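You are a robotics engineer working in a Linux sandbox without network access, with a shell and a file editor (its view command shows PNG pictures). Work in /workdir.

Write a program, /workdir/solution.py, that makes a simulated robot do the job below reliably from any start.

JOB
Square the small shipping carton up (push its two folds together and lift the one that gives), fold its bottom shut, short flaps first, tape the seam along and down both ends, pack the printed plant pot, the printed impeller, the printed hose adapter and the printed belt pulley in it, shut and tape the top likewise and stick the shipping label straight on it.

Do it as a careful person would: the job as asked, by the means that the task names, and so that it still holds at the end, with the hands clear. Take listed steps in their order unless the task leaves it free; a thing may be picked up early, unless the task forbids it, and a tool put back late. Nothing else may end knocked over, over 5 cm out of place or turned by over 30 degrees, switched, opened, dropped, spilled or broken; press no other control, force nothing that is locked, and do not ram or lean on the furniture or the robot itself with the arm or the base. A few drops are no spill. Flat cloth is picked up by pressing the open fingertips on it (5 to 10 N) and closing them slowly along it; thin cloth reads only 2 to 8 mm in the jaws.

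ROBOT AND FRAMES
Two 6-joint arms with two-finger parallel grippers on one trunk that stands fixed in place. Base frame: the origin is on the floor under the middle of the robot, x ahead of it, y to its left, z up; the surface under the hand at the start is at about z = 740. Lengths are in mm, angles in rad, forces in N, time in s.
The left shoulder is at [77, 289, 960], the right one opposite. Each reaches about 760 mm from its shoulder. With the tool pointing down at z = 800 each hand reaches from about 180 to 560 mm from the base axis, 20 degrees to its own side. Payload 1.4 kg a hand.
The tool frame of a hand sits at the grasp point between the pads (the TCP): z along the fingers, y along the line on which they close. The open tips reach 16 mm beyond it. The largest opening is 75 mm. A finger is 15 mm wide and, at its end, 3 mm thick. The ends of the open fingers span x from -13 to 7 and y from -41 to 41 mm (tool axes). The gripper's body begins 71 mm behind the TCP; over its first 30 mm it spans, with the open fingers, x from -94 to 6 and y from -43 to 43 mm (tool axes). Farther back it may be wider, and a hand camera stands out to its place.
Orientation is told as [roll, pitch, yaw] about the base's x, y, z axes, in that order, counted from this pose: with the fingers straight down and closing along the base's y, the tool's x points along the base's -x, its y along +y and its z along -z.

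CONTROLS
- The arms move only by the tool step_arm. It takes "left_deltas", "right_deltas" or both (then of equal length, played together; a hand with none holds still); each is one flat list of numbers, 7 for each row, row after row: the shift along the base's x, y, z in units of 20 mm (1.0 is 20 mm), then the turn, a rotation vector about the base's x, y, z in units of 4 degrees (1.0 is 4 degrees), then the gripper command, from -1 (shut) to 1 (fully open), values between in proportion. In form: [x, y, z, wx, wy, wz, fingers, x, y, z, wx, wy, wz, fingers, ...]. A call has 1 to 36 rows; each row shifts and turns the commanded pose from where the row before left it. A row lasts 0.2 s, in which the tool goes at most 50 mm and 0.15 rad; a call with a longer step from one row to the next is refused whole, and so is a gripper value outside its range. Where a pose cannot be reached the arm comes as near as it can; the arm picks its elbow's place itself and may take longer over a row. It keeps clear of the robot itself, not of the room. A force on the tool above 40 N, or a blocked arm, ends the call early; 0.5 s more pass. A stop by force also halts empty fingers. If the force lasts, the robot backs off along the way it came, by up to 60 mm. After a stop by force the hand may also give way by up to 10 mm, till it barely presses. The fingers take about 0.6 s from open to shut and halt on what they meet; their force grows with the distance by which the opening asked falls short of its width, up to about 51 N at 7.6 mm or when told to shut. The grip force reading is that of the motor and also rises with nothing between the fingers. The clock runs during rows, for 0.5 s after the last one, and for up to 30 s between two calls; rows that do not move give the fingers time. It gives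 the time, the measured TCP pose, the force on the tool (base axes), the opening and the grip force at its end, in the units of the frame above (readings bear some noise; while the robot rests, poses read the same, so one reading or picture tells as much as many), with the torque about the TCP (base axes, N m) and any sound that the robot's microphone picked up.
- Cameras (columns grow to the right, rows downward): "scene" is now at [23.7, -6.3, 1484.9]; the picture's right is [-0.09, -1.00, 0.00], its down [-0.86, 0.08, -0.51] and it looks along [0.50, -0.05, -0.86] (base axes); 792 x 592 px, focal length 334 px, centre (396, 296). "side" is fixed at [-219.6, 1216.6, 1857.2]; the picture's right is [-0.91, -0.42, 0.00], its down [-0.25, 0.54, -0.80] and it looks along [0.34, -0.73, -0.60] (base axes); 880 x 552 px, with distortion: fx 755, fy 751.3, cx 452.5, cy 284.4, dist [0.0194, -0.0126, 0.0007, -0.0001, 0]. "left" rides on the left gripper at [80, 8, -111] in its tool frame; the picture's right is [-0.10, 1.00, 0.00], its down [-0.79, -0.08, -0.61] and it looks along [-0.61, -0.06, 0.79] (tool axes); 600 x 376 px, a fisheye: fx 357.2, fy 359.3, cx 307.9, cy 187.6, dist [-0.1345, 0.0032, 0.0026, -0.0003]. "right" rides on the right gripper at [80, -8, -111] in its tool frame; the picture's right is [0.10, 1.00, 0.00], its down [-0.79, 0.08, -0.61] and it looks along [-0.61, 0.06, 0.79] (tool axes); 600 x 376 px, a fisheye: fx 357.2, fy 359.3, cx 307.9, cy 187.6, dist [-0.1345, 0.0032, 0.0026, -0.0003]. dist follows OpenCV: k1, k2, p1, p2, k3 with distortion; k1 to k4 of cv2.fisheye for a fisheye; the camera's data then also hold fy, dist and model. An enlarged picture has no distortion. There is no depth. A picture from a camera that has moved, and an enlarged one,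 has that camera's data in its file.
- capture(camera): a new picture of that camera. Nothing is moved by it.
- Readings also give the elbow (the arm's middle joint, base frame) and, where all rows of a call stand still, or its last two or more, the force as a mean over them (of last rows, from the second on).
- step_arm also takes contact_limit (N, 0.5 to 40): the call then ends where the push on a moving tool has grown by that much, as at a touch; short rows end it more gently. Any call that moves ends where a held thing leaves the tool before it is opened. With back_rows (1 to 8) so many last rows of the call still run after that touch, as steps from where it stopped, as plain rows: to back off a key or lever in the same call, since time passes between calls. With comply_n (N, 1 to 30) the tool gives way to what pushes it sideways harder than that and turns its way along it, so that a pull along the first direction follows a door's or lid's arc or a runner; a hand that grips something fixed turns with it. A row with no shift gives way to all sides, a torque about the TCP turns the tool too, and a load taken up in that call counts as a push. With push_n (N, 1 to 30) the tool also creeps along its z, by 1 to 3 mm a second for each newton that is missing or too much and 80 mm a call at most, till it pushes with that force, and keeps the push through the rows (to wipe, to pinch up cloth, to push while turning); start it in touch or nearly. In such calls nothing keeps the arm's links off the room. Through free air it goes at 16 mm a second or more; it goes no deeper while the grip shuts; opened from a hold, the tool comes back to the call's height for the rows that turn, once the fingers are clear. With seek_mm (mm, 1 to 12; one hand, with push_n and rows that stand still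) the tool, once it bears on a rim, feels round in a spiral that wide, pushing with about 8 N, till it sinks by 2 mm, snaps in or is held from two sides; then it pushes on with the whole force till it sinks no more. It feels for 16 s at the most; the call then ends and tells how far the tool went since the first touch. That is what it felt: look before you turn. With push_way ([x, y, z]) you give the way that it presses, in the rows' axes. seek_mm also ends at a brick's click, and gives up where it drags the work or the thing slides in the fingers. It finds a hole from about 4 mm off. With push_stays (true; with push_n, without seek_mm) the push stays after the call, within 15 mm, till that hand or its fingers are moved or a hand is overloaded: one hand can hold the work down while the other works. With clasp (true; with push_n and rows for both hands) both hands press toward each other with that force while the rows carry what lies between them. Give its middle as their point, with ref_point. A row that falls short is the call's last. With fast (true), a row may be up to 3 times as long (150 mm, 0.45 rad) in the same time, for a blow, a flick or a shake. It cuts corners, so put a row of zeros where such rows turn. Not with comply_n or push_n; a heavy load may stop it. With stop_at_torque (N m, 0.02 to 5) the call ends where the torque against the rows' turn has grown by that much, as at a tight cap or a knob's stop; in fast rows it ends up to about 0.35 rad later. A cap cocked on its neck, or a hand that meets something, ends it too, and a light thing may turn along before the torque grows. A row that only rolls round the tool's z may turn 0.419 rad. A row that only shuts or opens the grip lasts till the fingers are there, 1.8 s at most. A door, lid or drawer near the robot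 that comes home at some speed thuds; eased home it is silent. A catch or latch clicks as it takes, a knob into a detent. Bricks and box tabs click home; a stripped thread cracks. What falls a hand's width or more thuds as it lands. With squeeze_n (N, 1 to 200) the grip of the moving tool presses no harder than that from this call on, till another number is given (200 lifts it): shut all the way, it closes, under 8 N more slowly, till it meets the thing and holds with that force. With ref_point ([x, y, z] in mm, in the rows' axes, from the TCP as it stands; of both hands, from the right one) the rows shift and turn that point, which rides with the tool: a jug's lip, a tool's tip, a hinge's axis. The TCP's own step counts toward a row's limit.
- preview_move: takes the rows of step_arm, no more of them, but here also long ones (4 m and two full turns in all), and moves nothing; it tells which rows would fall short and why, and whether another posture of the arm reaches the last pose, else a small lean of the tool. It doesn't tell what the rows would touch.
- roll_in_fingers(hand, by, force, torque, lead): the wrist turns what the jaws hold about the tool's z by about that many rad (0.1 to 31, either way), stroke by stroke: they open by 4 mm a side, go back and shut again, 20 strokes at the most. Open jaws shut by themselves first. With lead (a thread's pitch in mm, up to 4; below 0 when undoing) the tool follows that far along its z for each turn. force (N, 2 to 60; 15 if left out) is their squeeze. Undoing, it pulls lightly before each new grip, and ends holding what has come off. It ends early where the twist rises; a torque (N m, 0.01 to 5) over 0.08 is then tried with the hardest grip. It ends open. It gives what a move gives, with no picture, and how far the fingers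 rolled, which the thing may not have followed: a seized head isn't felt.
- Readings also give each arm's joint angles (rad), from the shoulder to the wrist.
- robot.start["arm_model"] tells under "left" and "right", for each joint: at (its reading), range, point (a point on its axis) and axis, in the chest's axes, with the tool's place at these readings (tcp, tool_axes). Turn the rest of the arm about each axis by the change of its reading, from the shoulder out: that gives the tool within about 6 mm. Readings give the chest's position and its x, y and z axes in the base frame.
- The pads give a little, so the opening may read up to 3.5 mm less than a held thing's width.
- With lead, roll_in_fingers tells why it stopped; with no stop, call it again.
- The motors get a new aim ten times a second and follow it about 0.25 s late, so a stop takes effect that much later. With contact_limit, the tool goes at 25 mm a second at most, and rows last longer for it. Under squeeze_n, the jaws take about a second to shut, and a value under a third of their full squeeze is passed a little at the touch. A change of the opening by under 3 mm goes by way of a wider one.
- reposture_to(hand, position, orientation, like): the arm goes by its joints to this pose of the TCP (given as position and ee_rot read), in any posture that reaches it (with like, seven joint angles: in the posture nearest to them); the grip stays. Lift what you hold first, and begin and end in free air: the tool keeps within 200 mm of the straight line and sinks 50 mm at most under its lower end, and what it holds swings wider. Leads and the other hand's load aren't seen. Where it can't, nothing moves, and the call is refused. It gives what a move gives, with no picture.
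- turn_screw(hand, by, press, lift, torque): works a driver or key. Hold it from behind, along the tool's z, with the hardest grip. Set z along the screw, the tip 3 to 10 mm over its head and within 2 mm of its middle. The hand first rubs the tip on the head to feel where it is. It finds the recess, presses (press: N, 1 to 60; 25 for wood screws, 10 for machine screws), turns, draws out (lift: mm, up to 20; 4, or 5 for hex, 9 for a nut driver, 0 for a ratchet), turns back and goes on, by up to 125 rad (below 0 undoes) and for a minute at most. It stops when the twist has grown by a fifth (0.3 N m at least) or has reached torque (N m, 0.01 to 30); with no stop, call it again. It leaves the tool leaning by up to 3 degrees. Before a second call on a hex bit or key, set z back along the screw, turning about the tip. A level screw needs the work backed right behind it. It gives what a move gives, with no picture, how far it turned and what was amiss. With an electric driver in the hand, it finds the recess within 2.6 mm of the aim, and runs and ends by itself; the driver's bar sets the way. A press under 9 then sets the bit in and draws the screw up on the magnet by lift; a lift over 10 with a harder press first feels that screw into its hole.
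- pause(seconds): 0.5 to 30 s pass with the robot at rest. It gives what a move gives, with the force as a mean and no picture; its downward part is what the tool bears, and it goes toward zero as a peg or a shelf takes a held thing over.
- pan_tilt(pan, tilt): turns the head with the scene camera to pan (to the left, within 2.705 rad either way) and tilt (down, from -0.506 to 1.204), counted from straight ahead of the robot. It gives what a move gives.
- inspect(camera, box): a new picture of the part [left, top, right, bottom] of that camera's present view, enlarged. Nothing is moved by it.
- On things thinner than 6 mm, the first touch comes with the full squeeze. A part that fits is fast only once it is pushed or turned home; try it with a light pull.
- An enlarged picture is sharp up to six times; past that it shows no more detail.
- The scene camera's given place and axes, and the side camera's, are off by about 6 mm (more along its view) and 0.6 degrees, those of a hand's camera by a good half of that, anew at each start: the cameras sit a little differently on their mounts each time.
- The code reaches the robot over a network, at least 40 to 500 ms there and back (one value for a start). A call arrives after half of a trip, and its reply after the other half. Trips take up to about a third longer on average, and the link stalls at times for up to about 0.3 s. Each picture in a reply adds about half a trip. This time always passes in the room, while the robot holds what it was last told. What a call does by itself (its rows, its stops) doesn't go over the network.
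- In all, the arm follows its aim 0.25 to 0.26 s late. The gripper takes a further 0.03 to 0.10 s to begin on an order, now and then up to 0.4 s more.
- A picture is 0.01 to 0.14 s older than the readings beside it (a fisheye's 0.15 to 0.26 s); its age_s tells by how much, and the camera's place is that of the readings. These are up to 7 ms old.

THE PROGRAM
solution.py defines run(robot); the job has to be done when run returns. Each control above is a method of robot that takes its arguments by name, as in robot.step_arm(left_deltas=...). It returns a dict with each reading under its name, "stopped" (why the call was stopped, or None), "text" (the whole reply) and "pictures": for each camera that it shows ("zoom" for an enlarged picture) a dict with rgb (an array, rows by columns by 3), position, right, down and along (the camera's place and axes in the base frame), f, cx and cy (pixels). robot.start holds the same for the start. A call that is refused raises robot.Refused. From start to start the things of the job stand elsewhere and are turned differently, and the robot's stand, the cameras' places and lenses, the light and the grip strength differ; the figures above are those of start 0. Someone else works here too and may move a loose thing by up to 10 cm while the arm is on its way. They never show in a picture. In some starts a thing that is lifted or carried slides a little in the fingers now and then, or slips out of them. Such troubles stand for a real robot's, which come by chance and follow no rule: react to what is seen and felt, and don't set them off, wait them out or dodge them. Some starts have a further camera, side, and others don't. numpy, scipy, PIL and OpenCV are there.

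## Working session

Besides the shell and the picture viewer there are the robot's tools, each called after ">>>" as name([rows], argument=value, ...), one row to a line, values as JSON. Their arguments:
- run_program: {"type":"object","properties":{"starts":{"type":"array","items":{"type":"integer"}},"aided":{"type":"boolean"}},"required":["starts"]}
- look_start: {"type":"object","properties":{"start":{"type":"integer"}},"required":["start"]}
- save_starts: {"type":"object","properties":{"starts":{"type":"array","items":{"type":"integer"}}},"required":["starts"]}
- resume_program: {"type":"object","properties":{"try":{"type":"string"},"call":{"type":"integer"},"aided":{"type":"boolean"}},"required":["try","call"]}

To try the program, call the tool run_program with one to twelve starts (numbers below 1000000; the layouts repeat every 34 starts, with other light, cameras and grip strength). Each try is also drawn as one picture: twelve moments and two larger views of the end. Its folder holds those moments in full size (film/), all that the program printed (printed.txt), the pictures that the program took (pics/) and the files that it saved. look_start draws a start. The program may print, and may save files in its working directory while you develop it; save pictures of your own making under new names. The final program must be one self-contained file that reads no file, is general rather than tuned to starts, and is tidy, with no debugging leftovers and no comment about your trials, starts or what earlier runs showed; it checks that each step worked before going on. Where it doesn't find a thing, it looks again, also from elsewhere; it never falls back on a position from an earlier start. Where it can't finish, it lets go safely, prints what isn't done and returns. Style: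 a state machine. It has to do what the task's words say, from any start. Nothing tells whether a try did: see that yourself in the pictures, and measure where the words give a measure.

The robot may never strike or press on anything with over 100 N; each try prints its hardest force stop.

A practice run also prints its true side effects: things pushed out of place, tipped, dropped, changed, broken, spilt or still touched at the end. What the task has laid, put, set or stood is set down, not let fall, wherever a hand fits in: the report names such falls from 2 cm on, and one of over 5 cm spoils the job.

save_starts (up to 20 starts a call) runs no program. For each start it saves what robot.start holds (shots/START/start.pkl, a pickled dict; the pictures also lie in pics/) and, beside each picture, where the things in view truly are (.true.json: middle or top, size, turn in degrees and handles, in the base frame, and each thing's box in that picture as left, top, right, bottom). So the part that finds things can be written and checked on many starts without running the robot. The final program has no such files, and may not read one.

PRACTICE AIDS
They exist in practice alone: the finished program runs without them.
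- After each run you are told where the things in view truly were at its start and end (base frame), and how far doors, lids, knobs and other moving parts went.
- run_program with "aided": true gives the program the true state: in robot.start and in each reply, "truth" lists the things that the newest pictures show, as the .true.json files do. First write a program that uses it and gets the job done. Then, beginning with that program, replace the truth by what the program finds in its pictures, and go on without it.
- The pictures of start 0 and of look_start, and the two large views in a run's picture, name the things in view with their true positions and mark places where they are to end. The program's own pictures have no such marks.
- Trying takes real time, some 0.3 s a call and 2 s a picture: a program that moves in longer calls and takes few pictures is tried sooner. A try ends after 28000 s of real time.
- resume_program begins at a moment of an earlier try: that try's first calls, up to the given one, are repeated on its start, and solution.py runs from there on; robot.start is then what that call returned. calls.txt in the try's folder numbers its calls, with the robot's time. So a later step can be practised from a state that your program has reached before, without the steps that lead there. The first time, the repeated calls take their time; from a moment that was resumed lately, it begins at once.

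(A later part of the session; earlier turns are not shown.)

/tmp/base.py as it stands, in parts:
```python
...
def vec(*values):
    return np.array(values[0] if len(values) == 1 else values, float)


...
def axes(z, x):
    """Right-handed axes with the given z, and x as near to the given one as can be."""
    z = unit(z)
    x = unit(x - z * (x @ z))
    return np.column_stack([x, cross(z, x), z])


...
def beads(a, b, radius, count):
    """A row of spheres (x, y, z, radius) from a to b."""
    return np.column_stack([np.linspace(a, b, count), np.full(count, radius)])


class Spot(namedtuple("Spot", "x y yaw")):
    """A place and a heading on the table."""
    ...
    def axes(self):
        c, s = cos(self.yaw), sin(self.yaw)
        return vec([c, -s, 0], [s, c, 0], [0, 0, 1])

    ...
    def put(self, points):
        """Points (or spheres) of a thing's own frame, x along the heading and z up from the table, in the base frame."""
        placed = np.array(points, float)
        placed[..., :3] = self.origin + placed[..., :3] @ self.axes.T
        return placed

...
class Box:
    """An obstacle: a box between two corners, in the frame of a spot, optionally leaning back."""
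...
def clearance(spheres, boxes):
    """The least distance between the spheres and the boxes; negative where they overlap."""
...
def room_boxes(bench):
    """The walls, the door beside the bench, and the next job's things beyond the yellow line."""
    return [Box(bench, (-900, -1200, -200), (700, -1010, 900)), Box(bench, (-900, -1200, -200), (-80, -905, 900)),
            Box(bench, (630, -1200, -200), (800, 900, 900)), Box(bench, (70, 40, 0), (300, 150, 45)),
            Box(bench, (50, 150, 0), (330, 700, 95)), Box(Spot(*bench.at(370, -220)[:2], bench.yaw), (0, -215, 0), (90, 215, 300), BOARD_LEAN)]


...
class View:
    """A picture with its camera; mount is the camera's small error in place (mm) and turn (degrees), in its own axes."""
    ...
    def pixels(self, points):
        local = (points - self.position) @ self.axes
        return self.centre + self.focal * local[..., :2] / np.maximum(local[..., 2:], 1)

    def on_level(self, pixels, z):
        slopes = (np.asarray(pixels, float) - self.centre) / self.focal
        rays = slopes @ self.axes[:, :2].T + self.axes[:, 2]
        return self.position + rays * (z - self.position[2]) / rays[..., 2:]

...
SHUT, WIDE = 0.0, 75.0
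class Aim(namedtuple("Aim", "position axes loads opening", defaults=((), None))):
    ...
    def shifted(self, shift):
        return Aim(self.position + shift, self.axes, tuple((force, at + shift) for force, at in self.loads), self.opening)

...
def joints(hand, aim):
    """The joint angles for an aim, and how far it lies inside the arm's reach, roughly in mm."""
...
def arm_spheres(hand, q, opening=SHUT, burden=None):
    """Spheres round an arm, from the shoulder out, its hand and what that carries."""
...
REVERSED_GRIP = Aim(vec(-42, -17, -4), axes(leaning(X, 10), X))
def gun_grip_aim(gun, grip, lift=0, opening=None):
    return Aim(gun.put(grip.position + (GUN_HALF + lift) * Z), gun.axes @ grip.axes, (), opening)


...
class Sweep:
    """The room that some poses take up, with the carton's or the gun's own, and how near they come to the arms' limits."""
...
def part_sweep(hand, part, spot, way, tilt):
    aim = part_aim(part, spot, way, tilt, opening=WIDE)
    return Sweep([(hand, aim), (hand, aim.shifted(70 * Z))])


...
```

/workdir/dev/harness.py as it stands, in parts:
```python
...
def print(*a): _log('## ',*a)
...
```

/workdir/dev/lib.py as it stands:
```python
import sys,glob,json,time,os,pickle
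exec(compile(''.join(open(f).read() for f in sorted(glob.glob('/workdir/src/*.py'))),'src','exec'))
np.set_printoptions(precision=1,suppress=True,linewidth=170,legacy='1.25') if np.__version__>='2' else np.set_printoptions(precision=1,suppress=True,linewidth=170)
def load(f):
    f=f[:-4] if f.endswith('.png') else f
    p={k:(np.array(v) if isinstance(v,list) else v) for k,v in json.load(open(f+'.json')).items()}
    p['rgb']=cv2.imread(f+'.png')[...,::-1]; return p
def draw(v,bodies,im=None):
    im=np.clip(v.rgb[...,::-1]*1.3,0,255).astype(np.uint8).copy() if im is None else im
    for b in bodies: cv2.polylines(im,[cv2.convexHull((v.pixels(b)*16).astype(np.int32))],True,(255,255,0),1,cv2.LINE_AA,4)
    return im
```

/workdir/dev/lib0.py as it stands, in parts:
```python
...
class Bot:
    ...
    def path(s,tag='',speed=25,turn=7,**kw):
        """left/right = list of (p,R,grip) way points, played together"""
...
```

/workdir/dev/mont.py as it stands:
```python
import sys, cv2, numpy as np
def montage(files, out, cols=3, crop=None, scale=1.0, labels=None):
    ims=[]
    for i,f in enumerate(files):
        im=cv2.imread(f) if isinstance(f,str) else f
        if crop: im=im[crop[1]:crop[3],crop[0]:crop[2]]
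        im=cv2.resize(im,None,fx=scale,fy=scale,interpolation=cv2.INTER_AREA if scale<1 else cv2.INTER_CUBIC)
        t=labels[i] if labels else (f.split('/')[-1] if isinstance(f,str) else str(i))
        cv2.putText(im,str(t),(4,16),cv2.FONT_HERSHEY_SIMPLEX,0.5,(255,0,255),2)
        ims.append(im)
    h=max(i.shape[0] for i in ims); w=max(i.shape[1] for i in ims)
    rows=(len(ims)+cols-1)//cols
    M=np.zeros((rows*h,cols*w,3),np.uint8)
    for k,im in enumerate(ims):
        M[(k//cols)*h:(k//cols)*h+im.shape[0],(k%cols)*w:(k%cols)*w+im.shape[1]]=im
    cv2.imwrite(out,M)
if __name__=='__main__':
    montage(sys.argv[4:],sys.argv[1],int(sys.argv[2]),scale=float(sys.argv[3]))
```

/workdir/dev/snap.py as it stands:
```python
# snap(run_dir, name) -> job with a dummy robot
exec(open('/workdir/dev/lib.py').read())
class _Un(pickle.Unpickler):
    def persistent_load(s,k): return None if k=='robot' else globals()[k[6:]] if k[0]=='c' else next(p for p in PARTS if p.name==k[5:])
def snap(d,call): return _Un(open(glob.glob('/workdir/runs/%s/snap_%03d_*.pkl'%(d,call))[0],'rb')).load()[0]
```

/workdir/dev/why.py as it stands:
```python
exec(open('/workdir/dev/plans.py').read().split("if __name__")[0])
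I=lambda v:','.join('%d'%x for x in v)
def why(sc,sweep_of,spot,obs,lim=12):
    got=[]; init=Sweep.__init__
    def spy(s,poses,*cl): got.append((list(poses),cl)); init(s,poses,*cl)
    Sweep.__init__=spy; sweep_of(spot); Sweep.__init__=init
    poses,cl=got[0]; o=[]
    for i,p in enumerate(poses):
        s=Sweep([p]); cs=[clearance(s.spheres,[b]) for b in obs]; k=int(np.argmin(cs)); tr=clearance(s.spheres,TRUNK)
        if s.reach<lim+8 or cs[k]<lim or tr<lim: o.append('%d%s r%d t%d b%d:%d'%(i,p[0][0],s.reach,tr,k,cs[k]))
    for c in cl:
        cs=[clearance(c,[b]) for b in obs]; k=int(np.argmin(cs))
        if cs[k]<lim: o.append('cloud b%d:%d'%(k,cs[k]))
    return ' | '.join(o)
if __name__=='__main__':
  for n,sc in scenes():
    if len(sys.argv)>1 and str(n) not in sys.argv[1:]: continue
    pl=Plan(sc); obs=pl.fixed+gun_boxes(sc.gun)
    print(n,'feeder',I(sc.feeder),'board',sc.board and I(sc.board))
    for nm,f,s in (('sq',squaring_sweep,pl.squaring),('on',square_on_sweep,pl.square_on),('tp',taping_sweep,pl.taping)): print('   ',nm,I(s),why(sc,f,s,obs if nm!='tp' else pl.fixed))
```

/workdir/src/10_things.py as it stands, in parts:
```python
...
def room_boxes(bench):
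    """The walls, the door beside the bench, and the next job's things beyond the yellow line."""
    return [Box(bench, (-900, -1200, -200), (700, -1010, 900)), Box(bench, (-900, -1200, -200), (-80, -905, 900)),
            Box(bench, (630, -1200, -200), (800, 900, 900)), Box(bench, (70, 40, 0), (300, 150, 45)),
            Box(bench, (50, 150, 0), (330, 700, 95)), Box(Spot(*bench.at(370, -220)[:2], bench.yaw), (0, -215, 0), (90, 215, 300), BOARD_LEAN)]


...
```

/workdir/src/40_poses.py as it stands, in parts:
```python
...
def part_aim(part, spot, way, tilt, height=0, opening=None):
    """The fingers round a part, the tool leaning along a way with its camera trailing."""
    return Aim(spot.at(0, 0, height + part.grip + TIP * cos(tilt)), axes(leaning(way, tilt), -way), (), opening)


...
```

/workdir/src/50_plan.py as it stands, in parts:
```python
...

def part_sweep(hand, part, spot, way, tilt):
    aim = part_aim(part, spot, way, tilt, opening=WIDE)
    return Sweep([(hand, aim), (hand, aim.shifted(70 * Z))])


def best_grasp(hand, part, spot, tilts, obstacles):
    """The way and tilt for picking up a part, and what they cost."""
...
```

>>> run_program(starts=[12], aided=true)

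```text
start 12: the program ran to its end; ended at 14 s after 9 calls; force stops 0; side effects: none; picture: runs/121_start12/film.png
truly, at the start (base frame, mm): small shipping carton middle [447.0, 88.0, 742.0], turned -88.0 degrees; printed plant pot middle [481.0, 465.0, 764.0], turned 58.0 degrees; small shipping carton inside top [402.0, 87.0, 818.0], turned -88.0 degrees; printed impeller middle [414.0, 333.0, 753.0], turned -19.0 degrees; printed hose adapter middle [433.0, -208.0, 759.0], turned -24.0 degrees; printed belt pulley middle [403.0, -368.0, 751.0], turned -136.0 degrees; shipping label middle [600.0, 331.0, 815.0], turned -46.0 degrees; small shipping carton back bottom flap middle [362.0, -64.0, 751.0], turned to 0.0 degrees (shut 90.0, open 0.0); cooling duct middle [455.0, 582.0, 750.0], turned -90.0 degrees; small shipping carton front bottom flap middle [358.0, 86.0, 742.0], turned to 0.0 degrees (shut 90.0, open 0.0); steel thumb nut middle [450.0, 700.0, 749.0], turned -90.0 degrees; small shipping carton back wall middle [451.0, -61.0, 751.0], turned to 178.0 degrees (shut 90.0, open 0.0); small shipping carton left bottom flap middle [361.0, 121.0, 748.0], turned to 0.0 degrees (shut 90.0, open 0.0); silicone heater cover middle [540.0, 570.0, 751.0], turned -90.0 degrees; small shipping carton left wall middle [446.0, 123.0, 748.0], turned to 2.0 degrees (shut 90.0, open 0.0); small shipping carton back top flap middle [540.0, -59.0, 751.0], turned to 0.0 degrees (shut 90.0, open 0.0)
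truly, at the end (base frame, mm): small shipping carton middle [447.0, 88.0, 742.0], turned -88.0 degrees; printed plant pot middle [481.0, 465.0, 764.0], turned 58.0 degrees; small shipping carton inside top [402.0, 87.0, 818.0], turned -88.0 degrees; printed impeller middle [414.0, 333.0, 753.0], turned -19.0 degrees; printed hose adapter middle [433.0, -208.0, 759.0], turned -24.0 degrees; shipping label middle [600.0, 331.0, 815.0], turned -46.0 degrees; small shipping carton right wall middle [452.0, -97.0, 744.0], turned to 2.0 degrees (shut 90.0, open 0.0); small shipping carton right top flap middle [537.0, -94.0, 744.0], turned to -0.0 degrees (shut 90.0, open 0.0); small shipping carton back wall middle [451.0, -61.0, 751.0], turned to 178.0 degrees (shut 90.0, open 0.0); small shipping carton back top flap middle [540.0, -59.0, 751.0], turned to 0.0 degrees (shut 90.0, open 0.0); small shipping carton right bottom flap middle [367.0, -99.0, 744.0], turned to -0.0 degrees (shut 90.0, open 0.0); small shipping carton back bottom flap middle [362.0, -64.0, 751.0], turned to 0.0 degrees (shut 90.0, open 0.0); red tape gun middle [650.0, -302.0, 769.0], turned -11.0 degrees; small shipping carton front top flap middle [535.0, 91.0, 742.0], turned to 0.0 degrees (shut 90.0, open 0.0); small shipping carton front bottom flap middle [358.0, 86.0, 742.0], turned to 0.0 degrees (shut 90.0, open 0.0); small shipping carton left wall middle [446.0, 123.0, 748.0], turned to 2.0 degrees (shut 90.0, open 0.0)
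truly, parts that move: small shipping carton back bottom flap turns from 90 (shut) to 0 (open) degrees: 0 at the start, 0 to 0 on the way, 0 at the end; small shipping carton front bottom flap turns from 90 (shut) to 0 (open) degrees: 0 at the start, 0 to 0 on the way, 0 at the end; small shipping carton back wall turns from 90 (shut) to 0 (open) degrees: 178 at the start, 178 to 178 on the way, 178 at the end; small shipping carton left bottom flap turns from 90 (shut) to 0 (open) degrees: 0 at the start, 0 to 0 on the way, 0 at the end; small shipping carton left wall turns from 90 (shut) to 0 (open) degrees: 2 at the start, 2 to 2 on the way, 2 at the end; small shipping carton back top flap turns from 90 (shut) to 0 (open) degrees: 0 at the start, 0 to 0 on the way, 0 at the end; small shipping carton front top flap turns from 90 (shut) to 0 (open) degrees: 0 at the start, 0 to 0 on the way, 0 at the end; small shipping carton left top flap turns from 90 (shut) to 0 (open) degrees: 0 at the start, 0 to 0 on the way, 0 at the end
```

```bash
cd /workdir && ls runs/121_start12/pics/*.png; python3 dev/mont.py view/a.png 2 1 $(ls runs/121_start12/pics/*.png | tail -3)
```

```text
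runs/121_start12/pics/000_left.png
runs/121_start12/pics/000_right.png
runs/121_start12/pics/000_scene.png
runs/121_start12/pics/000_side.png
runs/121_start12/pics/008_scene.png
runs/121_start12/pics/010_scene.png
runs/121_start12/pics/011_side.png
```

View /workdir/view/a.png

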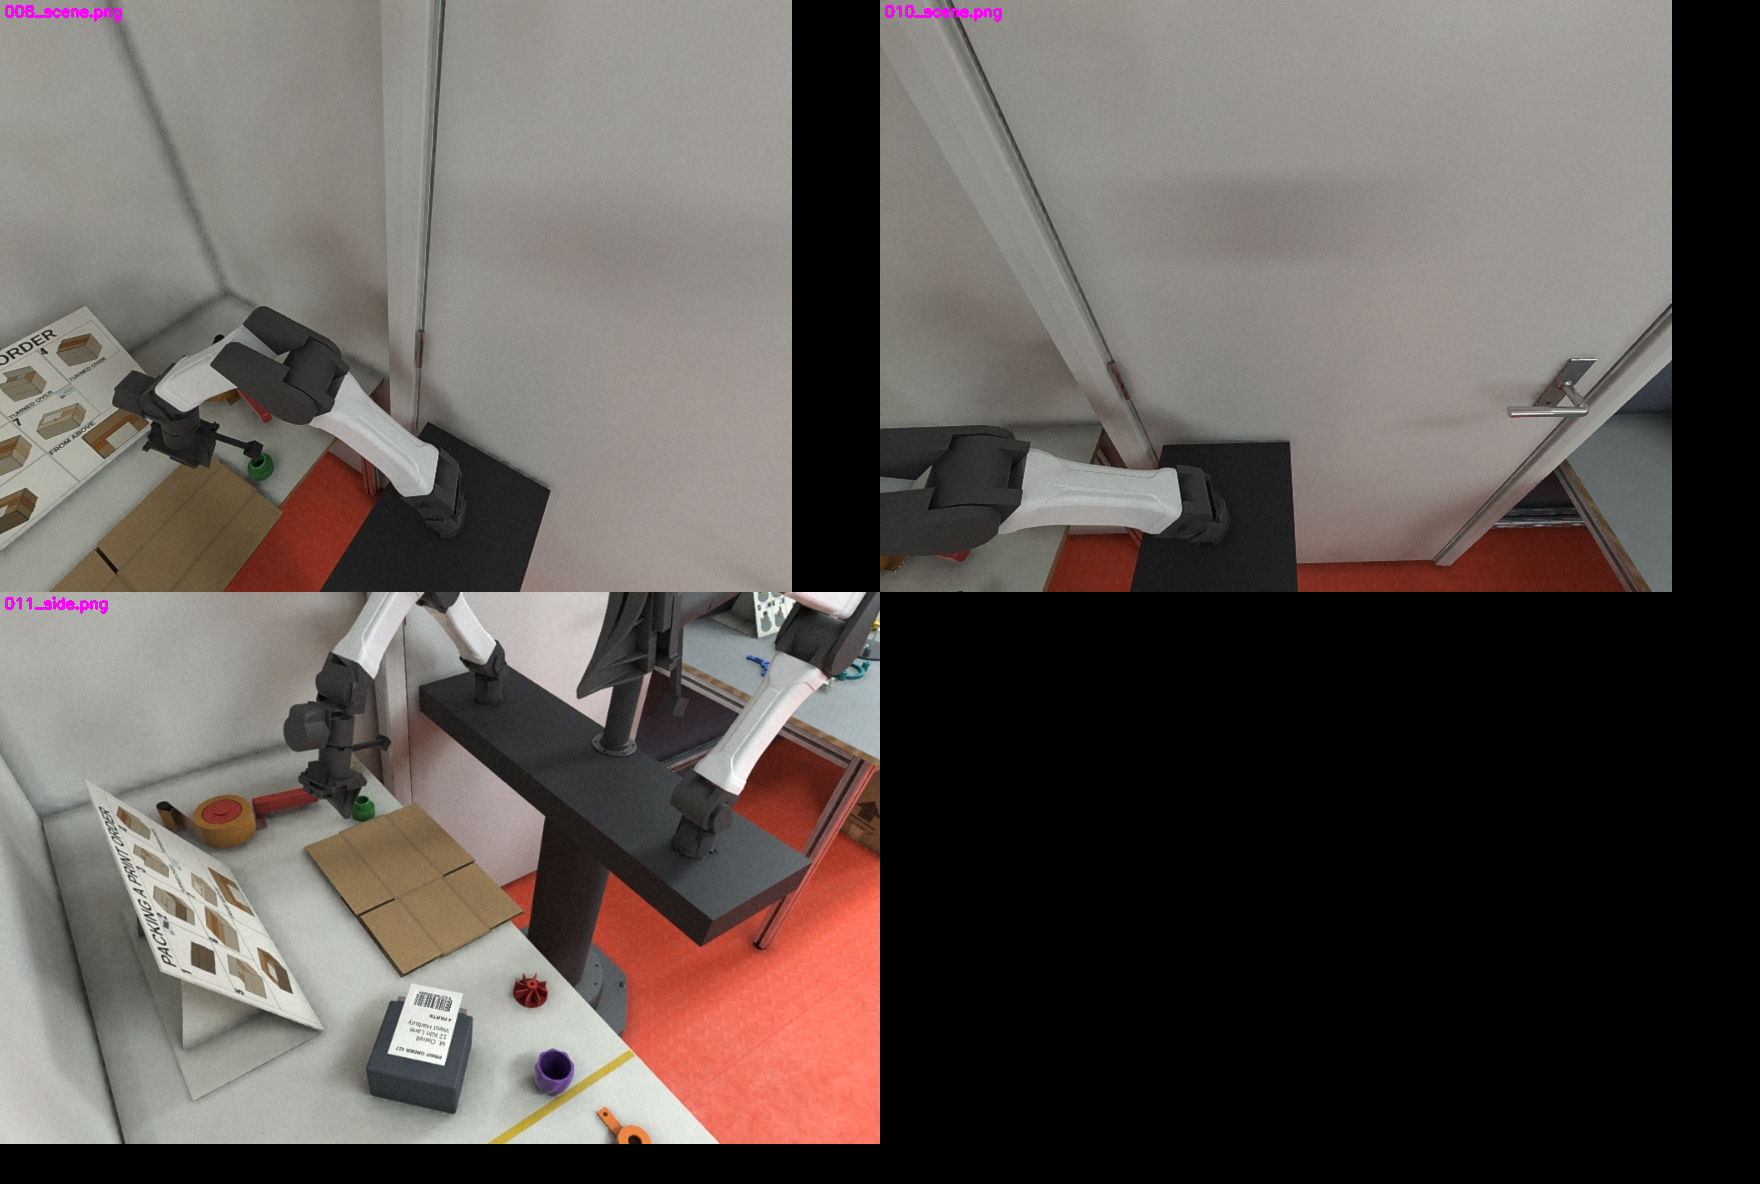

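```bash
cd /workdir && cat > /tmp/t.py <<'E'
exec(open('/workdir/dev/snap.py').read())
P='/workdir/runs/121_start12/pics/'
a,b,s=[View(load(P+f+'.png')) for f in ('008_scene','010_scene','011_side')]
print('door floor',b.on_level(vec(430,562),0),b.on_level(vec(550,560),0),'frame',b.on_level(vec(572,566),0),b.on_level(vec(558,565),0))
print('side door floor',s.on_level(vec(520,285),0))
for u in (381,398,412,): print('a',u,[a.on_level(vec(u+ (7 if u==381 else 0),300),z).round() for z in (900,1000,1100)])
q=np.radians([20,45,80,40,90,0]); S=arm_spheres('right',q)
ims=[]
for k,v in enumerate((a,b,s)):
    im=np.ascontiguousarray(v.rgb[...,::-1]).astype(np.uint8)
    for c in S[:14]:
        u=v.pixels(c[:3]); r=c[3]*v.focal[0]/((c[:3]-v.position)@v.axes[:,2] if hasattr(v,'axes') else 1)
        cv2.circle(im,(int(u[0]),int(u[1])),int(abs(r)),(0,255,255),1)
    bench=Spot(345,492,0)
    for p,q_ in [((-80,-905,-740),(-80,-905,900)),((-80,-905,-740),(-900,-905,-740))]:
        for u in v.pixels(bench.put(np.linspace(p,q_,50))):
            if np.isfinite(u).all() and abs(u).max()<3000: cv2.circle(im,(int(u[0]),int(u[1])),2,(255,0,255),-1)
    cv2.imwrite('/tmp/w_%d.png'%k,im)
E
python3 /tmp/t.py && python3 dev/mont.py view/a.png 2 1 /tmp/w_[012].png
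```

```text
door floor [-177.6 -448.3    0. ] [-594.7 -442.8    0. ] frame [-664.2 -423.7    0. ] [-617.1 -427.8    0. ]
side door floor [-211.3 -436.3    0. ]
a 381 [array([ 401., -660.,  900.]), array([ 335., -565., 1000.]), array([ 270., -469., 1100.])]
a 398 [array([ 379., -674.,  900.]), array([ 317., -576., 1000.]), array([ 256., -479., 1100.])]
a 412 [array([ 348., -694.,  900.]), array([ 292., -593., 1000.]), array([ 235., -492., 1100.])]
```

View /workdir/view/a.png

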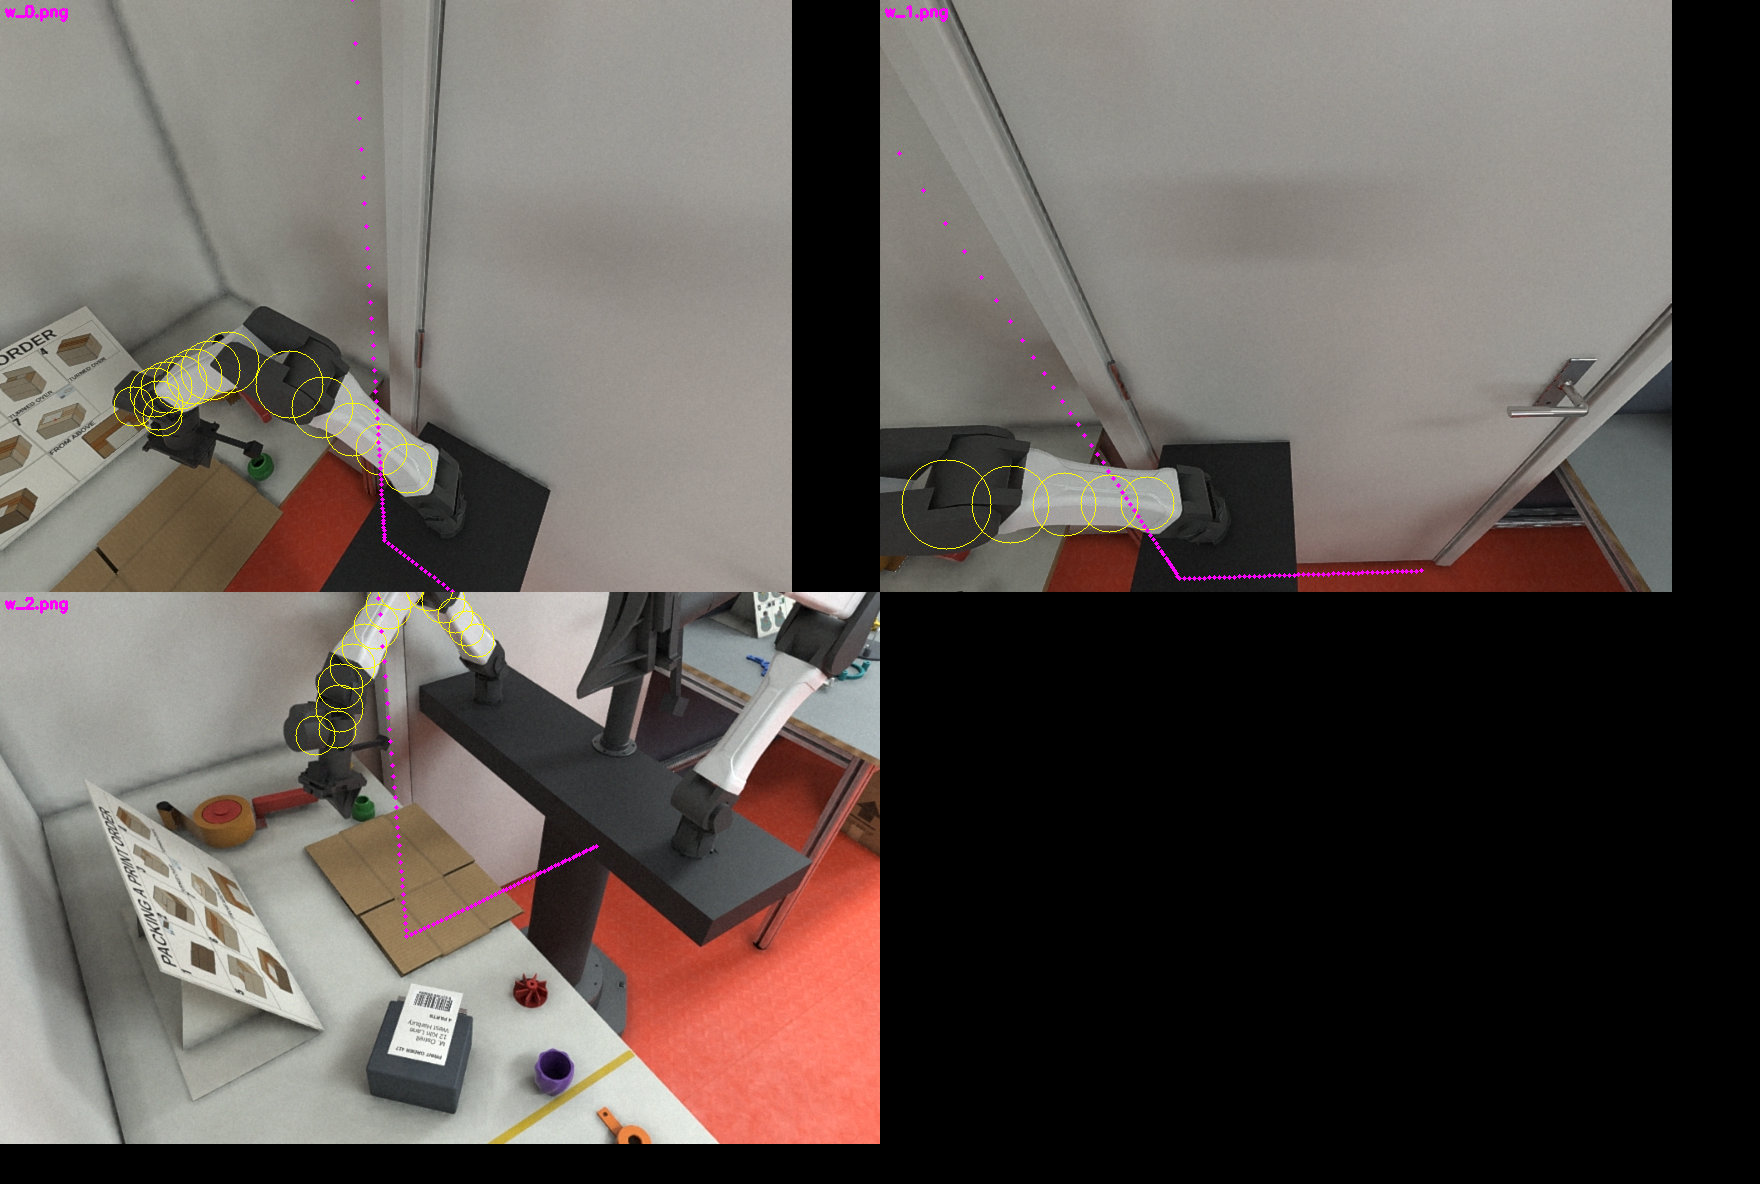

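```bash
cd /workdir && cat dev/why2.py; cat > /tmp/t.py <<'E'
exec(open('/workdir/dev/snap.py').read())
bench=Spot(345,492,0)
for q in ([-0.223, 0.869,1.112, 1.037, 1.428, 1.911],[-0.225, 0.798, 1.134, 1.025, 1.429, 1.874],[-0.222, 0.855,1.143, 1.038, 1.454, 1.923]):
    S=arm_spheres('right',vec(*q),60)
    print([round(clearance(S[i:i+1],room_boxes(bench)[:2])) for i in range(14)])
j=snap('119_start23',0+int(sorted(glob.glob('/workdir/runs/119_start23/snap_*_tape.pkl'))[0].split('snap_')[1][:3]))
a=gun_grip_aim(j.plan.parking,REVERSED_GRIP,66,60); q=joints('right',a)[0]; print(q, clearance(arm_spheres('right',q),room_boxes(j.scene.bench)[:2]))
E
python3 /tmp/t.py; grep "refine_gun" runs/119_start23/log.txt | head -8
```

```text
exec(open('/workdir/dev/why.py').read().split("if __name__=='__main__':\n  for n,sc in scenes():\n    if len")[0])
from multiprocessing import Pool
def one(a):
    n,sc=a; pl=Plan(sc); o=''
    for nm,f,s in (('sq',squaring_sweep,pl.squaring),('on',square_on_sweep,pl.square_on),('tp',taping_sweep,pl.taping)):
        w=why(sc,f,s,pl.fixed,4)
        if w and nm in sys.argv[1]: o+=' %s %s: %s;'%(nm,I(s),w)
    g=pl.parking; sw=gun_sweep(g,pl.grips)
    if 'pk' in sys.argv[1]:
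        o+=' pk %s r%d t%d f%d w%d home%d'%(I(g),sw.reach,clearance(sw.spheres,TRUNK),clearance(sw.spheres,pl.fixed),clearance(pl.work,gun_boxes(g)),clearance(gun_sweep(sc.gun,pl.grips[:1]).spheres,[Box(pl.taping,(-END,-FLANK,0),(END,FLANK,UPRIGHT))]))
    if 'pa' in sys.argv[1]:
        for p in PARTS:
            if p not in sc.parts: continue
            h,s=pl.better_spot(p)
            if s:
                gc=best_grasp(h,p,sc.parts[p],TILTS,sc.boxes(p))[2]; sc.parts[p]=s
                o+=' %s>%s'%(p.name[:3],h[0])+('(g%d)'%gc if gc>150 else '')
        for p in sc.parts:
            c=pl.part_cost(p,sc.parts[p])
            if c>220: o+=' !%s%d@%s'%(p.name[:3],c,I(sc.parts[p][:2]))
    return '%d%s'%(n,o)
S=[s for s in scenes() if len(sys.argv)<3 or str(s[0]) in sys.argv[2:]]
def go(i): return one(S[i])
with Pool(2) as p: print('\n'.join(p.map(go,range(len(S)))))
[64, 55, 46, 33, 23, 55, 83, 100, 92, 84, 76, 73, 79, 67]
[64, 56, 47, 35, 24, 45, 71, 102, 94, 86, 78, 74, 79, 68]
[64, 55, 46, 34, 23, 54, 82, 101, 93, 85, 77, 74, 80, 68]
[-0.2  1.   1.   1.1  1.4  1.9] 25.783892656519498
   > refine_gun #38 637,-254,9 from 645,-257,10 | 644,-256,769 y10.0 t0
   > refine_gun #47 644,-257,9 from 637,-254,9 | 644,-256,769 y10.0 t0
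   > refine_gun #147 593,-302,59 from 591,-301,60 | 589,-302,769 y60.0 t0
   > refine_gun #156 596,-303,59 from 593,-302,59 | 589,-302,769 y60.0 t0
   > refine_gun #404 595,-304,58 from 593,-303,59 | 591,-304,769 y59.0 t0
   > refine_gun #413 597,-305,58 from 595,-304,58 | 591,-304,769 y59.0 t0
   > refine_gun #463 587,-299,59 from 590,-301,61 | 588,-302,769 y60.0 t0
   > refine_gun #472 587,-304,59 from 587,-299,59 | 588,-302,769 y60.0 t0
```

```bash
cd /workdir && cat > /tmp/e.py <<'E'
import sys; sys.path.insert(0,'/workdir/dev'); from ed import *
sub('10_things','''    """The walls, the door beside the bench, and the next job's things beyond the yellow line."""
    return [Box(bench, (-900, -1200, -200), (700, -1010, 900)), Box(bench, (-900, -1200, -200), (-80, -905, 900)),
''','''    """The walls, the door beside the bench with its frame, and the next job's things beyond the yellow line."""
    return [Box(bench, (-900, -1200, -200), (700, -1010, 900)), Box(bench, (-900, -1200, -200), (-80, -905, 900)),
            Box(bench, (-190, -1200, -200), (-75, -883, 900)),
''')
fn('50_plan','part_sweep','''def part_sweep(hand, part, spot, way, tilt):
    """This takes in the line along which the hand's camera sees the part."""
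    aim = part_aim(part, spot, way, tilt, opening=WIDE)
    sight = beads(aim.position + aim.axes @ vec(65, 0, -90), aim.position + aim.axes @ vec(25, 0, -35), 0, 4)
    return Sweep([(hand, aim), (hand, aim.shifted(70 * Z))], sight)
''')
E
python3 /tmp/e.py; grep -n "def beads" -A5 src/*.py; grep -n "def part_aim" -A14 src/40_poses.py; ./mk none; python3 dev/why2.py sq,on,tp,pk,pa
```

```text
src/00_geometry.py:109:def beads(a, b, radius, count):
src/00_geometry.py-110-    """A row of spheres (x, y, z, radius) from a to b."""
src/00_geometry.py-111-    return np.column_stack([np.linspace(a, b, count), np.full(count, radius)])
src/00_geometry.py-112-
src/00_geometry.py-113-
src/00_geometry.py-114-class Spot(namedtuple("Spot", "x y yaw")):
151:def part_aim(part, spot, way, tilt, height=0, opening=None):
152-    """The fingers round a part, the tool leaning along a way with its camera trailing."""
153-    return Aim(spot.at(0, 0, height + part.grip + TIP * cos(tilt)), axes(leaning(way, tilt), -way), (), opening)
154-
155-
156-def part_burden(part, tilt):
157-    radius, height = part_size(part)
158-    down = vec(sin(tilt), 0, cos(tilt))
159-    return Burden(np.r_[down * (part.grip + TIP * cos(tilt) - height / 2), radius + 3][None], 0, np.zeros(3))
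160-
161-
162-TILTS = (8, 20, 35, 47)                   # at more than the last, the hand's camera would meet the table
163-
164-# Where each part goes in the carton, how far the tool leans so that the hand fits in, where the hand enters, and at
165-# what height it moves aside. The places are a little too far out: the hand then nudges the carton, and so is at its wall.
13:19:57
0 on 416,-20,90: 13l r91 t60 b8:-4; pk 473,-507,-130 r33 t55 f17 w17 home109 imp>l
1 on 416,-40,90: 9l r71 t65 b8:-1 | 10l r21 t65 b8:-3 | 13l r73 t61 b8:-1; pk 248,-384,-92 r63 t21 f29 w32 home86 imp>l(g536) bel>r hos>r
2 on 416,-40,90: 13l r73 t61 b8:0; pk 281,-384,-93 r90 t54 f28 w23 home79 bel>r hos>r
3 pk 575,-417,45 r27 t55 f16 w18 home156 imp>l hos>r
5 sq 504,-26,83: cloud b8:-3 | cloud b9:-3; pk 542,-462,45 r41 t57 f22 w24 home214 imp>l bel>r hos>r
6 sq 424,100,90: 0l r101 t-10 b9:246 | cloud b7:-4 | cloud b8:-5 | cloud b9:-3; on 416,-40,90: 13l r73 t61 b9:-2 | cloud b7:0; tp 402,-140,139: 2l r110 t2 b7:212 | 8r r57 t-3 b2:133 | cloud b7:3; pk 248,-384,-92 r63 t21 f29 w32 home43 bel>r hos>r
7 sq 500,-160,90: cloud b7:-1; on 476,-100,90: 3l r10 t62 b4:235 | 4l r6 t61 b4:191 | 8l r2 t61 b4:182 | 12l r6 t56 b4:157 | 15l r-12 t47 b9:244 | 17r r-49 t50 b7:99 | 18r r-54 t46 b7:74 | 21r r-12 t52 b7:96 | 22r r-17 t47 b7:71 | 25r r-23 t46 b7:76 | 26r r-33 t40 b7:52 | 33l r-33 t54 b9:275 | 34l r-58 t44 b9:243 | 35l r-40 t42 b9:246; tp 514,-140,139: 3l r2 t57 b9:246 | 11l r-32 t58 b9:296 | 12l r-2 t51 b9:238 | 14r r1 t59 b7:111; pk 260,-564,-130 r122 t76 f81 w-4 home342 bel>r hos>r(g896) !imp8135@581,-79 !pla33856@695,33
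8 pk 473,-507,-130 r33 t55 f15 w18 home119 hos>r
9 on 408,-60,90: 10l r8 t65 b9:26 | 13l r52 t62 b9:-2; pk 452,-507,-130 r37 t59 f17 w12 home80 hos>r(g220)
10 pk 620,-405,-70 r24 t53 f7 w6 home131 imp>l hos>r
11 on 400,0,90: 13l r103 t61 b8:0; pk 452,-495,-130 r32 t59 f13 w22 home101 hos>r
12 on 438,-20,90: 13l r89 t57 b9:3; pk 599,-315,60 r17 t51 f10 w14 home81 hos>r
13 pk 497,-519,-115 r34 t56 f26 w20 home181 imp>r(g282) hos>r pla>l
14 on 416,-40,90: 13l r73 t61 b9:-2; pk 554,-438,-93 r37 t56 f21 w23 home155 imp>l hos>r
15 pk 350,-372,-78 r84 t80 f28 w19 home80 imp>l bel>r hos>r pla>l
16 pk 506,-417,-107 r56 t60 f14 w12 home100 imp>l hos>r
17 pk 338,-384,-85 r102 t80 f22 w17 home85 imp>l(g258) bel>r hos>r pla>l
18 pk 281,-360,-85 r80 t43 f32 w25 home72 bel>r hos>r(g422) pla>l
19 pk 326,-372,-77 r83 t72 f24 w32 home109 bel>r hos>r pla>l !hos390@417,-467
20 pk 473,-507,-130 r33 t55 f19 w18 home125 imp>l
21 sq 438,-60,90: 0l r148 t3 b9:295; on 400,0,90: 13l r103 t61 b8:0; pk 530,-450,45 r28 t55 f17 w19 home95 hos>r pla>l
22 pk 587,-315,60 r28 t54 f29 w15 home131 imp>l bel>r hos>r pla>l
23 pk 587,-303,60 r31 t54 f14 w12 home62 hos>r
24 pk 338,-372,-77 r81 t80 f31 w27 home150 bel>r hos>r pla>l
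25 pk 281,-483,-92 r40 t58 f26 w34 home132 imp>l bel>r hos>r pla>l
26 pk 599,-426,-78 r28 t54 f40 w17 home147 imp>l hos>r
27 pk 530,-405,-107 r33 t55 f23 w22 home84 hos>r pla>l
28 on 416,-40,90: 13l r73 t61 b8:0; pk 542,-450,-100 r36 t56 f21 w24 home111 hos>r
29 pk 485,-450,-115 r44 t60 f28 w22 home137 imp>l
30 pk 338,-384,-85 r102 t80 f27 w17 home91 imp>l bel>r hos>r pla>l
31 pk 599,-291,60 r22 t52 f10 w17 home71 hos>r
32 pk 554,-381,45 r17 t62 f16 w3 home122 hos>r
33 pk 326,-393,-70 r34 t60 f17 w11 home116 imp>l bel>r hos>r pla>l
```

```bash
cd /workdir && ./lg 119 start25 | cut -c1-250 | awk '/== crease_short_flaps/{n++} n>=2' | head -70
```

```text
== crease_short_flaps call 417
   > fit_carton #418 393,-12,84 [19.1 -7.7] q0.92 | C 471,-17,792 y-96.0 t90 in 394,-9,748 lt=-9 rt=-7
#419 836s crease_sho:561 tra |l 413,150,876 e3,1,-2 F-2,0,0 w0.0 |r 376,-174,879 e0,-2,1 F-1,0,0 w0.0
   > fit_carton #420 393,-12,84 [] q0.93 | C 471,-17,792 y-96.0 t90 in 394,-9,748 bt=-12 ft=-8 lb=90 lt=-9 lw=89 rb=90 rt=-7 rw=89
#421 838s crease_sho:564 cre |l 411,129,879 e3,0,-4 F4,1,0 w0.0 |r 380,-127,839 e-2,-1,3 F3,-1,2 w0.0
#422 841s crease_sho:567 cre |l 407,75,877 e5,10,-2 F-2,5,1 w0.0
#423 843s crease_sho:567 cre |l 405,53,835 e6,6,2 F-2,3,5 w0.0
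#424 846s crease_sho:571 cre |l 414,135,890 e6,-2,0 F2,-1,1 w0.0 |r 378,-148,836 e-1,0,0 F0,0,-1 w0.0
#425 848s crease_sho:564 cre |l 409,102,835 e4,0,-1 F4,1,1 w0.0 |r 374,-154,881 e-4,-1,-2 F0,-1,-2 w0.0
#426 851s crease_sho:567 cre |r 382,-94,884 e-4,-5,4 F-4,-5,3 w0.0
#427 853s crease_sho:567 cre |r 384,-70,839 e-4,0,6 F2,-1,8 w0.0
#428 856s crease_sho:571 cre |l 410,123,834 e2,-1,-2 F-3,-1,1 w0.0 |r 378,-161,892 e0,0,2 F7,0,1 w0.0
== fold_short_flaps call 428
#429 857s fold_short:578 fol |l 407,99,891 e2,0,-5 F5,1,0 w0.0 |r 380,-122,898 e-2,-1,2 F-3,-2,0 w0.0
#430 862s fold_short:579 fol |l 408,83,795 e6,5,1 F-2,1,3 w0.0 |r 402,-79,817 e18,22,24 F-2,4,9 w0.0
##  fold_short_flaps: the short flaps did not go down
== recover call 430
#432 869s draw_back:121 dra |l 410,81,964 e1,-3,-4 F-3,3,-2 w0.0
#433 873s draw_back:121 dra |r 395,-98,966 e-4,0,-2 F-5,-3,-4 w0.0
#434 877s let_go:102 tra |l 396,297,1217 e2,-3,-3 F1,0,3 w0.0
   > resync left 2,-3,-3 -> 1,0,-2 time_s: 878.3 left_position: [379.3, 299.6, 1221.9] left_ee_
#436 882s let_go:102 tra |r 391,-300,1220 e-3,0,0 F2,-2,6 w0.0
   > resync right -3,0,0 -> -1,0,0 time_s: 883.0 left_position: [379.3, 299.7, 1222.0] left_ee_
#438 884s let_go:108 tra |l 395,300,1218 e1,0,-2 F1,-1,0 w0.0 |r 393,-300,1220 e-1,0,0 F0,1,1 w0.0
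== crease_short_flaps call 438
   > fit_carton #439 390,-43,80 [23.3 -8.1] q0.82 | C 467,-54,792 y-100.0 t90 in 392,-41,748 bt=-12 ft=-7 rt=73
   > fit_carton #439 390,-43,80 [ 9.5 -8. ] q0.82 | C 467,-54,792 y-100.0 t90 in 392,-41,748 bt=-12 ft=-7 rt=73
   > fit_carton #440 390,-43,80 [ 0.6 -7.8] q0.82 | C 467,-54,792 y-100.0 t90 in 392,-41,748 bt=-12 ft=-7 rt=73
   > fit_carton #440 390,-43,80 [ 0.6 -7.8] q0.82 | C 467,-54,792 y-100.0 t90 in 392,-41,748 bt=-12 ft=-7 rt=73
#441 889s spread:801 tra |l 442,-42,962 e1,2,1 F-7,5,-4 w0.0
#442 892s spread:801 tra |r 341,-44,965 e1,-2,4 F-1,0,2 w0.0
   > fit_carton #443 390,-45,80 [] q0.81 | C 467,-54,792 y-100.0 t90 in 392,-41,748 bb=90 bt=-12 bw=90 ft=-7 lt=89 lw=89 rb=89 rt=73 rw=89
   > fit_carton #443 390,-45,80 [] q0.81 | C 467,-54,792 y-100.0 t90 in 392,-41,748 bb=90 bt=-12 bw=90 ft=-7 lt=89 lw=89 rb=89 rt=73 rw=89
#444 895s spread:803 spr |l 443,-43,900 e1,1,4 F3,-2,2 w0.0 |r 340,-44,899 e1,-2,3 F0,0,3 w0.0
#445 898s spread:804 spr |l 492,-53,897 e2,-1,7 F-13,4,3 w0.0 |r 293,-34,891 e2,-1,0 F7,2,2 w0.0
   > fit_carton #446 383,-66,87 [-18.6] q0.83 | C 462,-60,792 y-102.0 t90 in 387,-43,748 bb=90 bt=-28 bw=90 fb=90 ft=-23 lt=89 lw=89 rt=73 rw=89
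   > fit_carton #446 383,-66,87 [-19.8] q0.83 | C 462,-60,792 y-102.0 t90 in 387,-43,748 bb=90 bt=-28 bw=90 fb=90 ft=-23 lt=89 lw=89 rt=73 rw=89
#447 902s spread:808 spr |l 503,18,881 e2,-1,-9 F2,-2,1 w0.0 |r 294,20,885 e-7,-6,-5 F0,-8,2 w0.0
#449 908s spread:811 spr |l 460,25,956 e0,1,-5 F-8,4,-5 w0.0 |r 341,21,957 e-1,0,-4 F-6,-4,-4 w0.0
#450 912s spread:813 tra |l 394,299,1221 e0,-1,1 F0,0,-1 w0.0
#451 915s spread:813 tra |r 395,-299,1218 e1,1,-2 F1,2,-3 w0.0
   > fit_carton #452 371,-19,54 [ 60.7 -10.9] q0.84 | C 435,-63,792 y-126.0 t90 in 373,-18,748 ft=-10 rt=73
   > fit_carton #452 371,-20,54 [ 29.7 -11. ] q0.84 | C 435,-63,792 y-126.0 t90 in 373,-18,748 ft=-10 rt=73
##  crease_short_flaps: the left hand cannot reach [472. 121. 888.]
== recover call 452
#454 919s let_go:102 tra |l 394,300,1221 e0,0,1 F-1,0,0 w0.0
   > resync left 0,0,1 -> 0,-1,1 time_s: 920.4 left_position: [378.8, 299.5, 1224.8] left_ee_
#456 921s let_go:102 tra |r 395,-299,1218 e1,1,-2 F0,1,-2 w0.0
   > resync right 1,1,-2 -> 1,1,-2 time_s: 922.4 left_position: [378.8, 299.5, 1224.7] left_ee_
#458 923s let_go:108 tra |l 394,299,1221 e0,-1,1 F1,-1,2 w0.0 |r 395,-300,1218 e1,0,-1 F0,0,-2 w0.0
== crease_short_flaps call 458
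   > fit_carton #459 372,-19,55 [  8.4 -10.1] q0.84 | C 435,-63,792 y-126.0 t90 in 373,-18,748 ft=-10 rt=73
   > fit_carton #459 372,-19,55 [  8.4 -10.1] q0.84 | C 435,-63,792 y-126.0 t90 in 373,-18,748 ft=-10 rt=73
   > fit_carton #460 371,-19,54 [ 17.4 -10.4] q0.84 | C 435,-63,792 y-126.0 t90 in 373,-18,748 ft=-10 rt=73
   > fit_carton #460 371,-19,54 [ 17.4 -10.4] q0.84 | C 435,-63,792 y-126.0 t90 in 373,-18,748 ft=-10 rt=73
#461 929s spread:801 tra |l 418,-40,963 e1,2,2 F2,-1,2 w0.0
#462 932s spread:801 tra |r 326,2,961 e0,-2,0 F-1,0,3 w0.0
   > fit_carton #463 367,-25,54 [] q0.75 | C 435,-63,792 y-126.0 t90 in 373,-18,748 bb=90 bt=-13 bw=90 ft=-10 lt=89 lw=89 rb=89 rt=73 rw=89
   > fit_carton #463 367,-25,54 [] q0.75 | C 435,-63,792 y-126.0 t90 in 373,-18,748 bb=90 bt=-13 bw=90 ft=-10 lt=89 lw=89 rb=89 rt=73 rw=89
#464 935s spread:803 spr |l 419,-41,900 e2,1,4 F6,-3,2 w0.0 |r 325,5,899 e-1,1,3 F3,3,3 w0.0
#465 938s spread:804 spr |l 459,-69,895 e2,1,5 F-12,8,1 w0.0 |r 286,33,892 e0,1,1 F2,-10,2 w0.0
   > fit_carton #466 386,-97,53 [20.8] q0.64 | C 433,-64,792 y-126.0 t90 in 372,-18,748 bb=90 bt=-29 bw=90 fb=90 ft=-28 lt=89 lw=89 rt=73 rw=89
   > fit_carton #466 391,-101,53 [24.8] q0.66 | C 433,-64,792 y-126.0 t90 in 372,-18,748 bb=90 bt=-29 bw=90 fb=90 ft=-28 lt=89 lw=89 rt=73 rw=89
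##  crease_short_flaps: the carton does not look as it should
== recover call 466
#468 943s draw_back:121 dra |l 454,-63,944 e-6,0,-4 F-6,4,-2 w0.0
#469 945s draw_back:121 dra |r 267,36,939 e1,-1,-3 F0,0,-2 w0.0
#470 949s let_go:102 tra |l 394,299,1212 e0,-1,-8 F1,0,0 w0.0
   > resync left 0,-1,-8 -> 0,-1,-3 time_s: 950.2 left_position: [378.0, 298.9, 1221.7] left_ee_
#472 954s let_go:102 tra |r 395,-301,1219 e1,-1,-1 F3,1,6 w0.0
```

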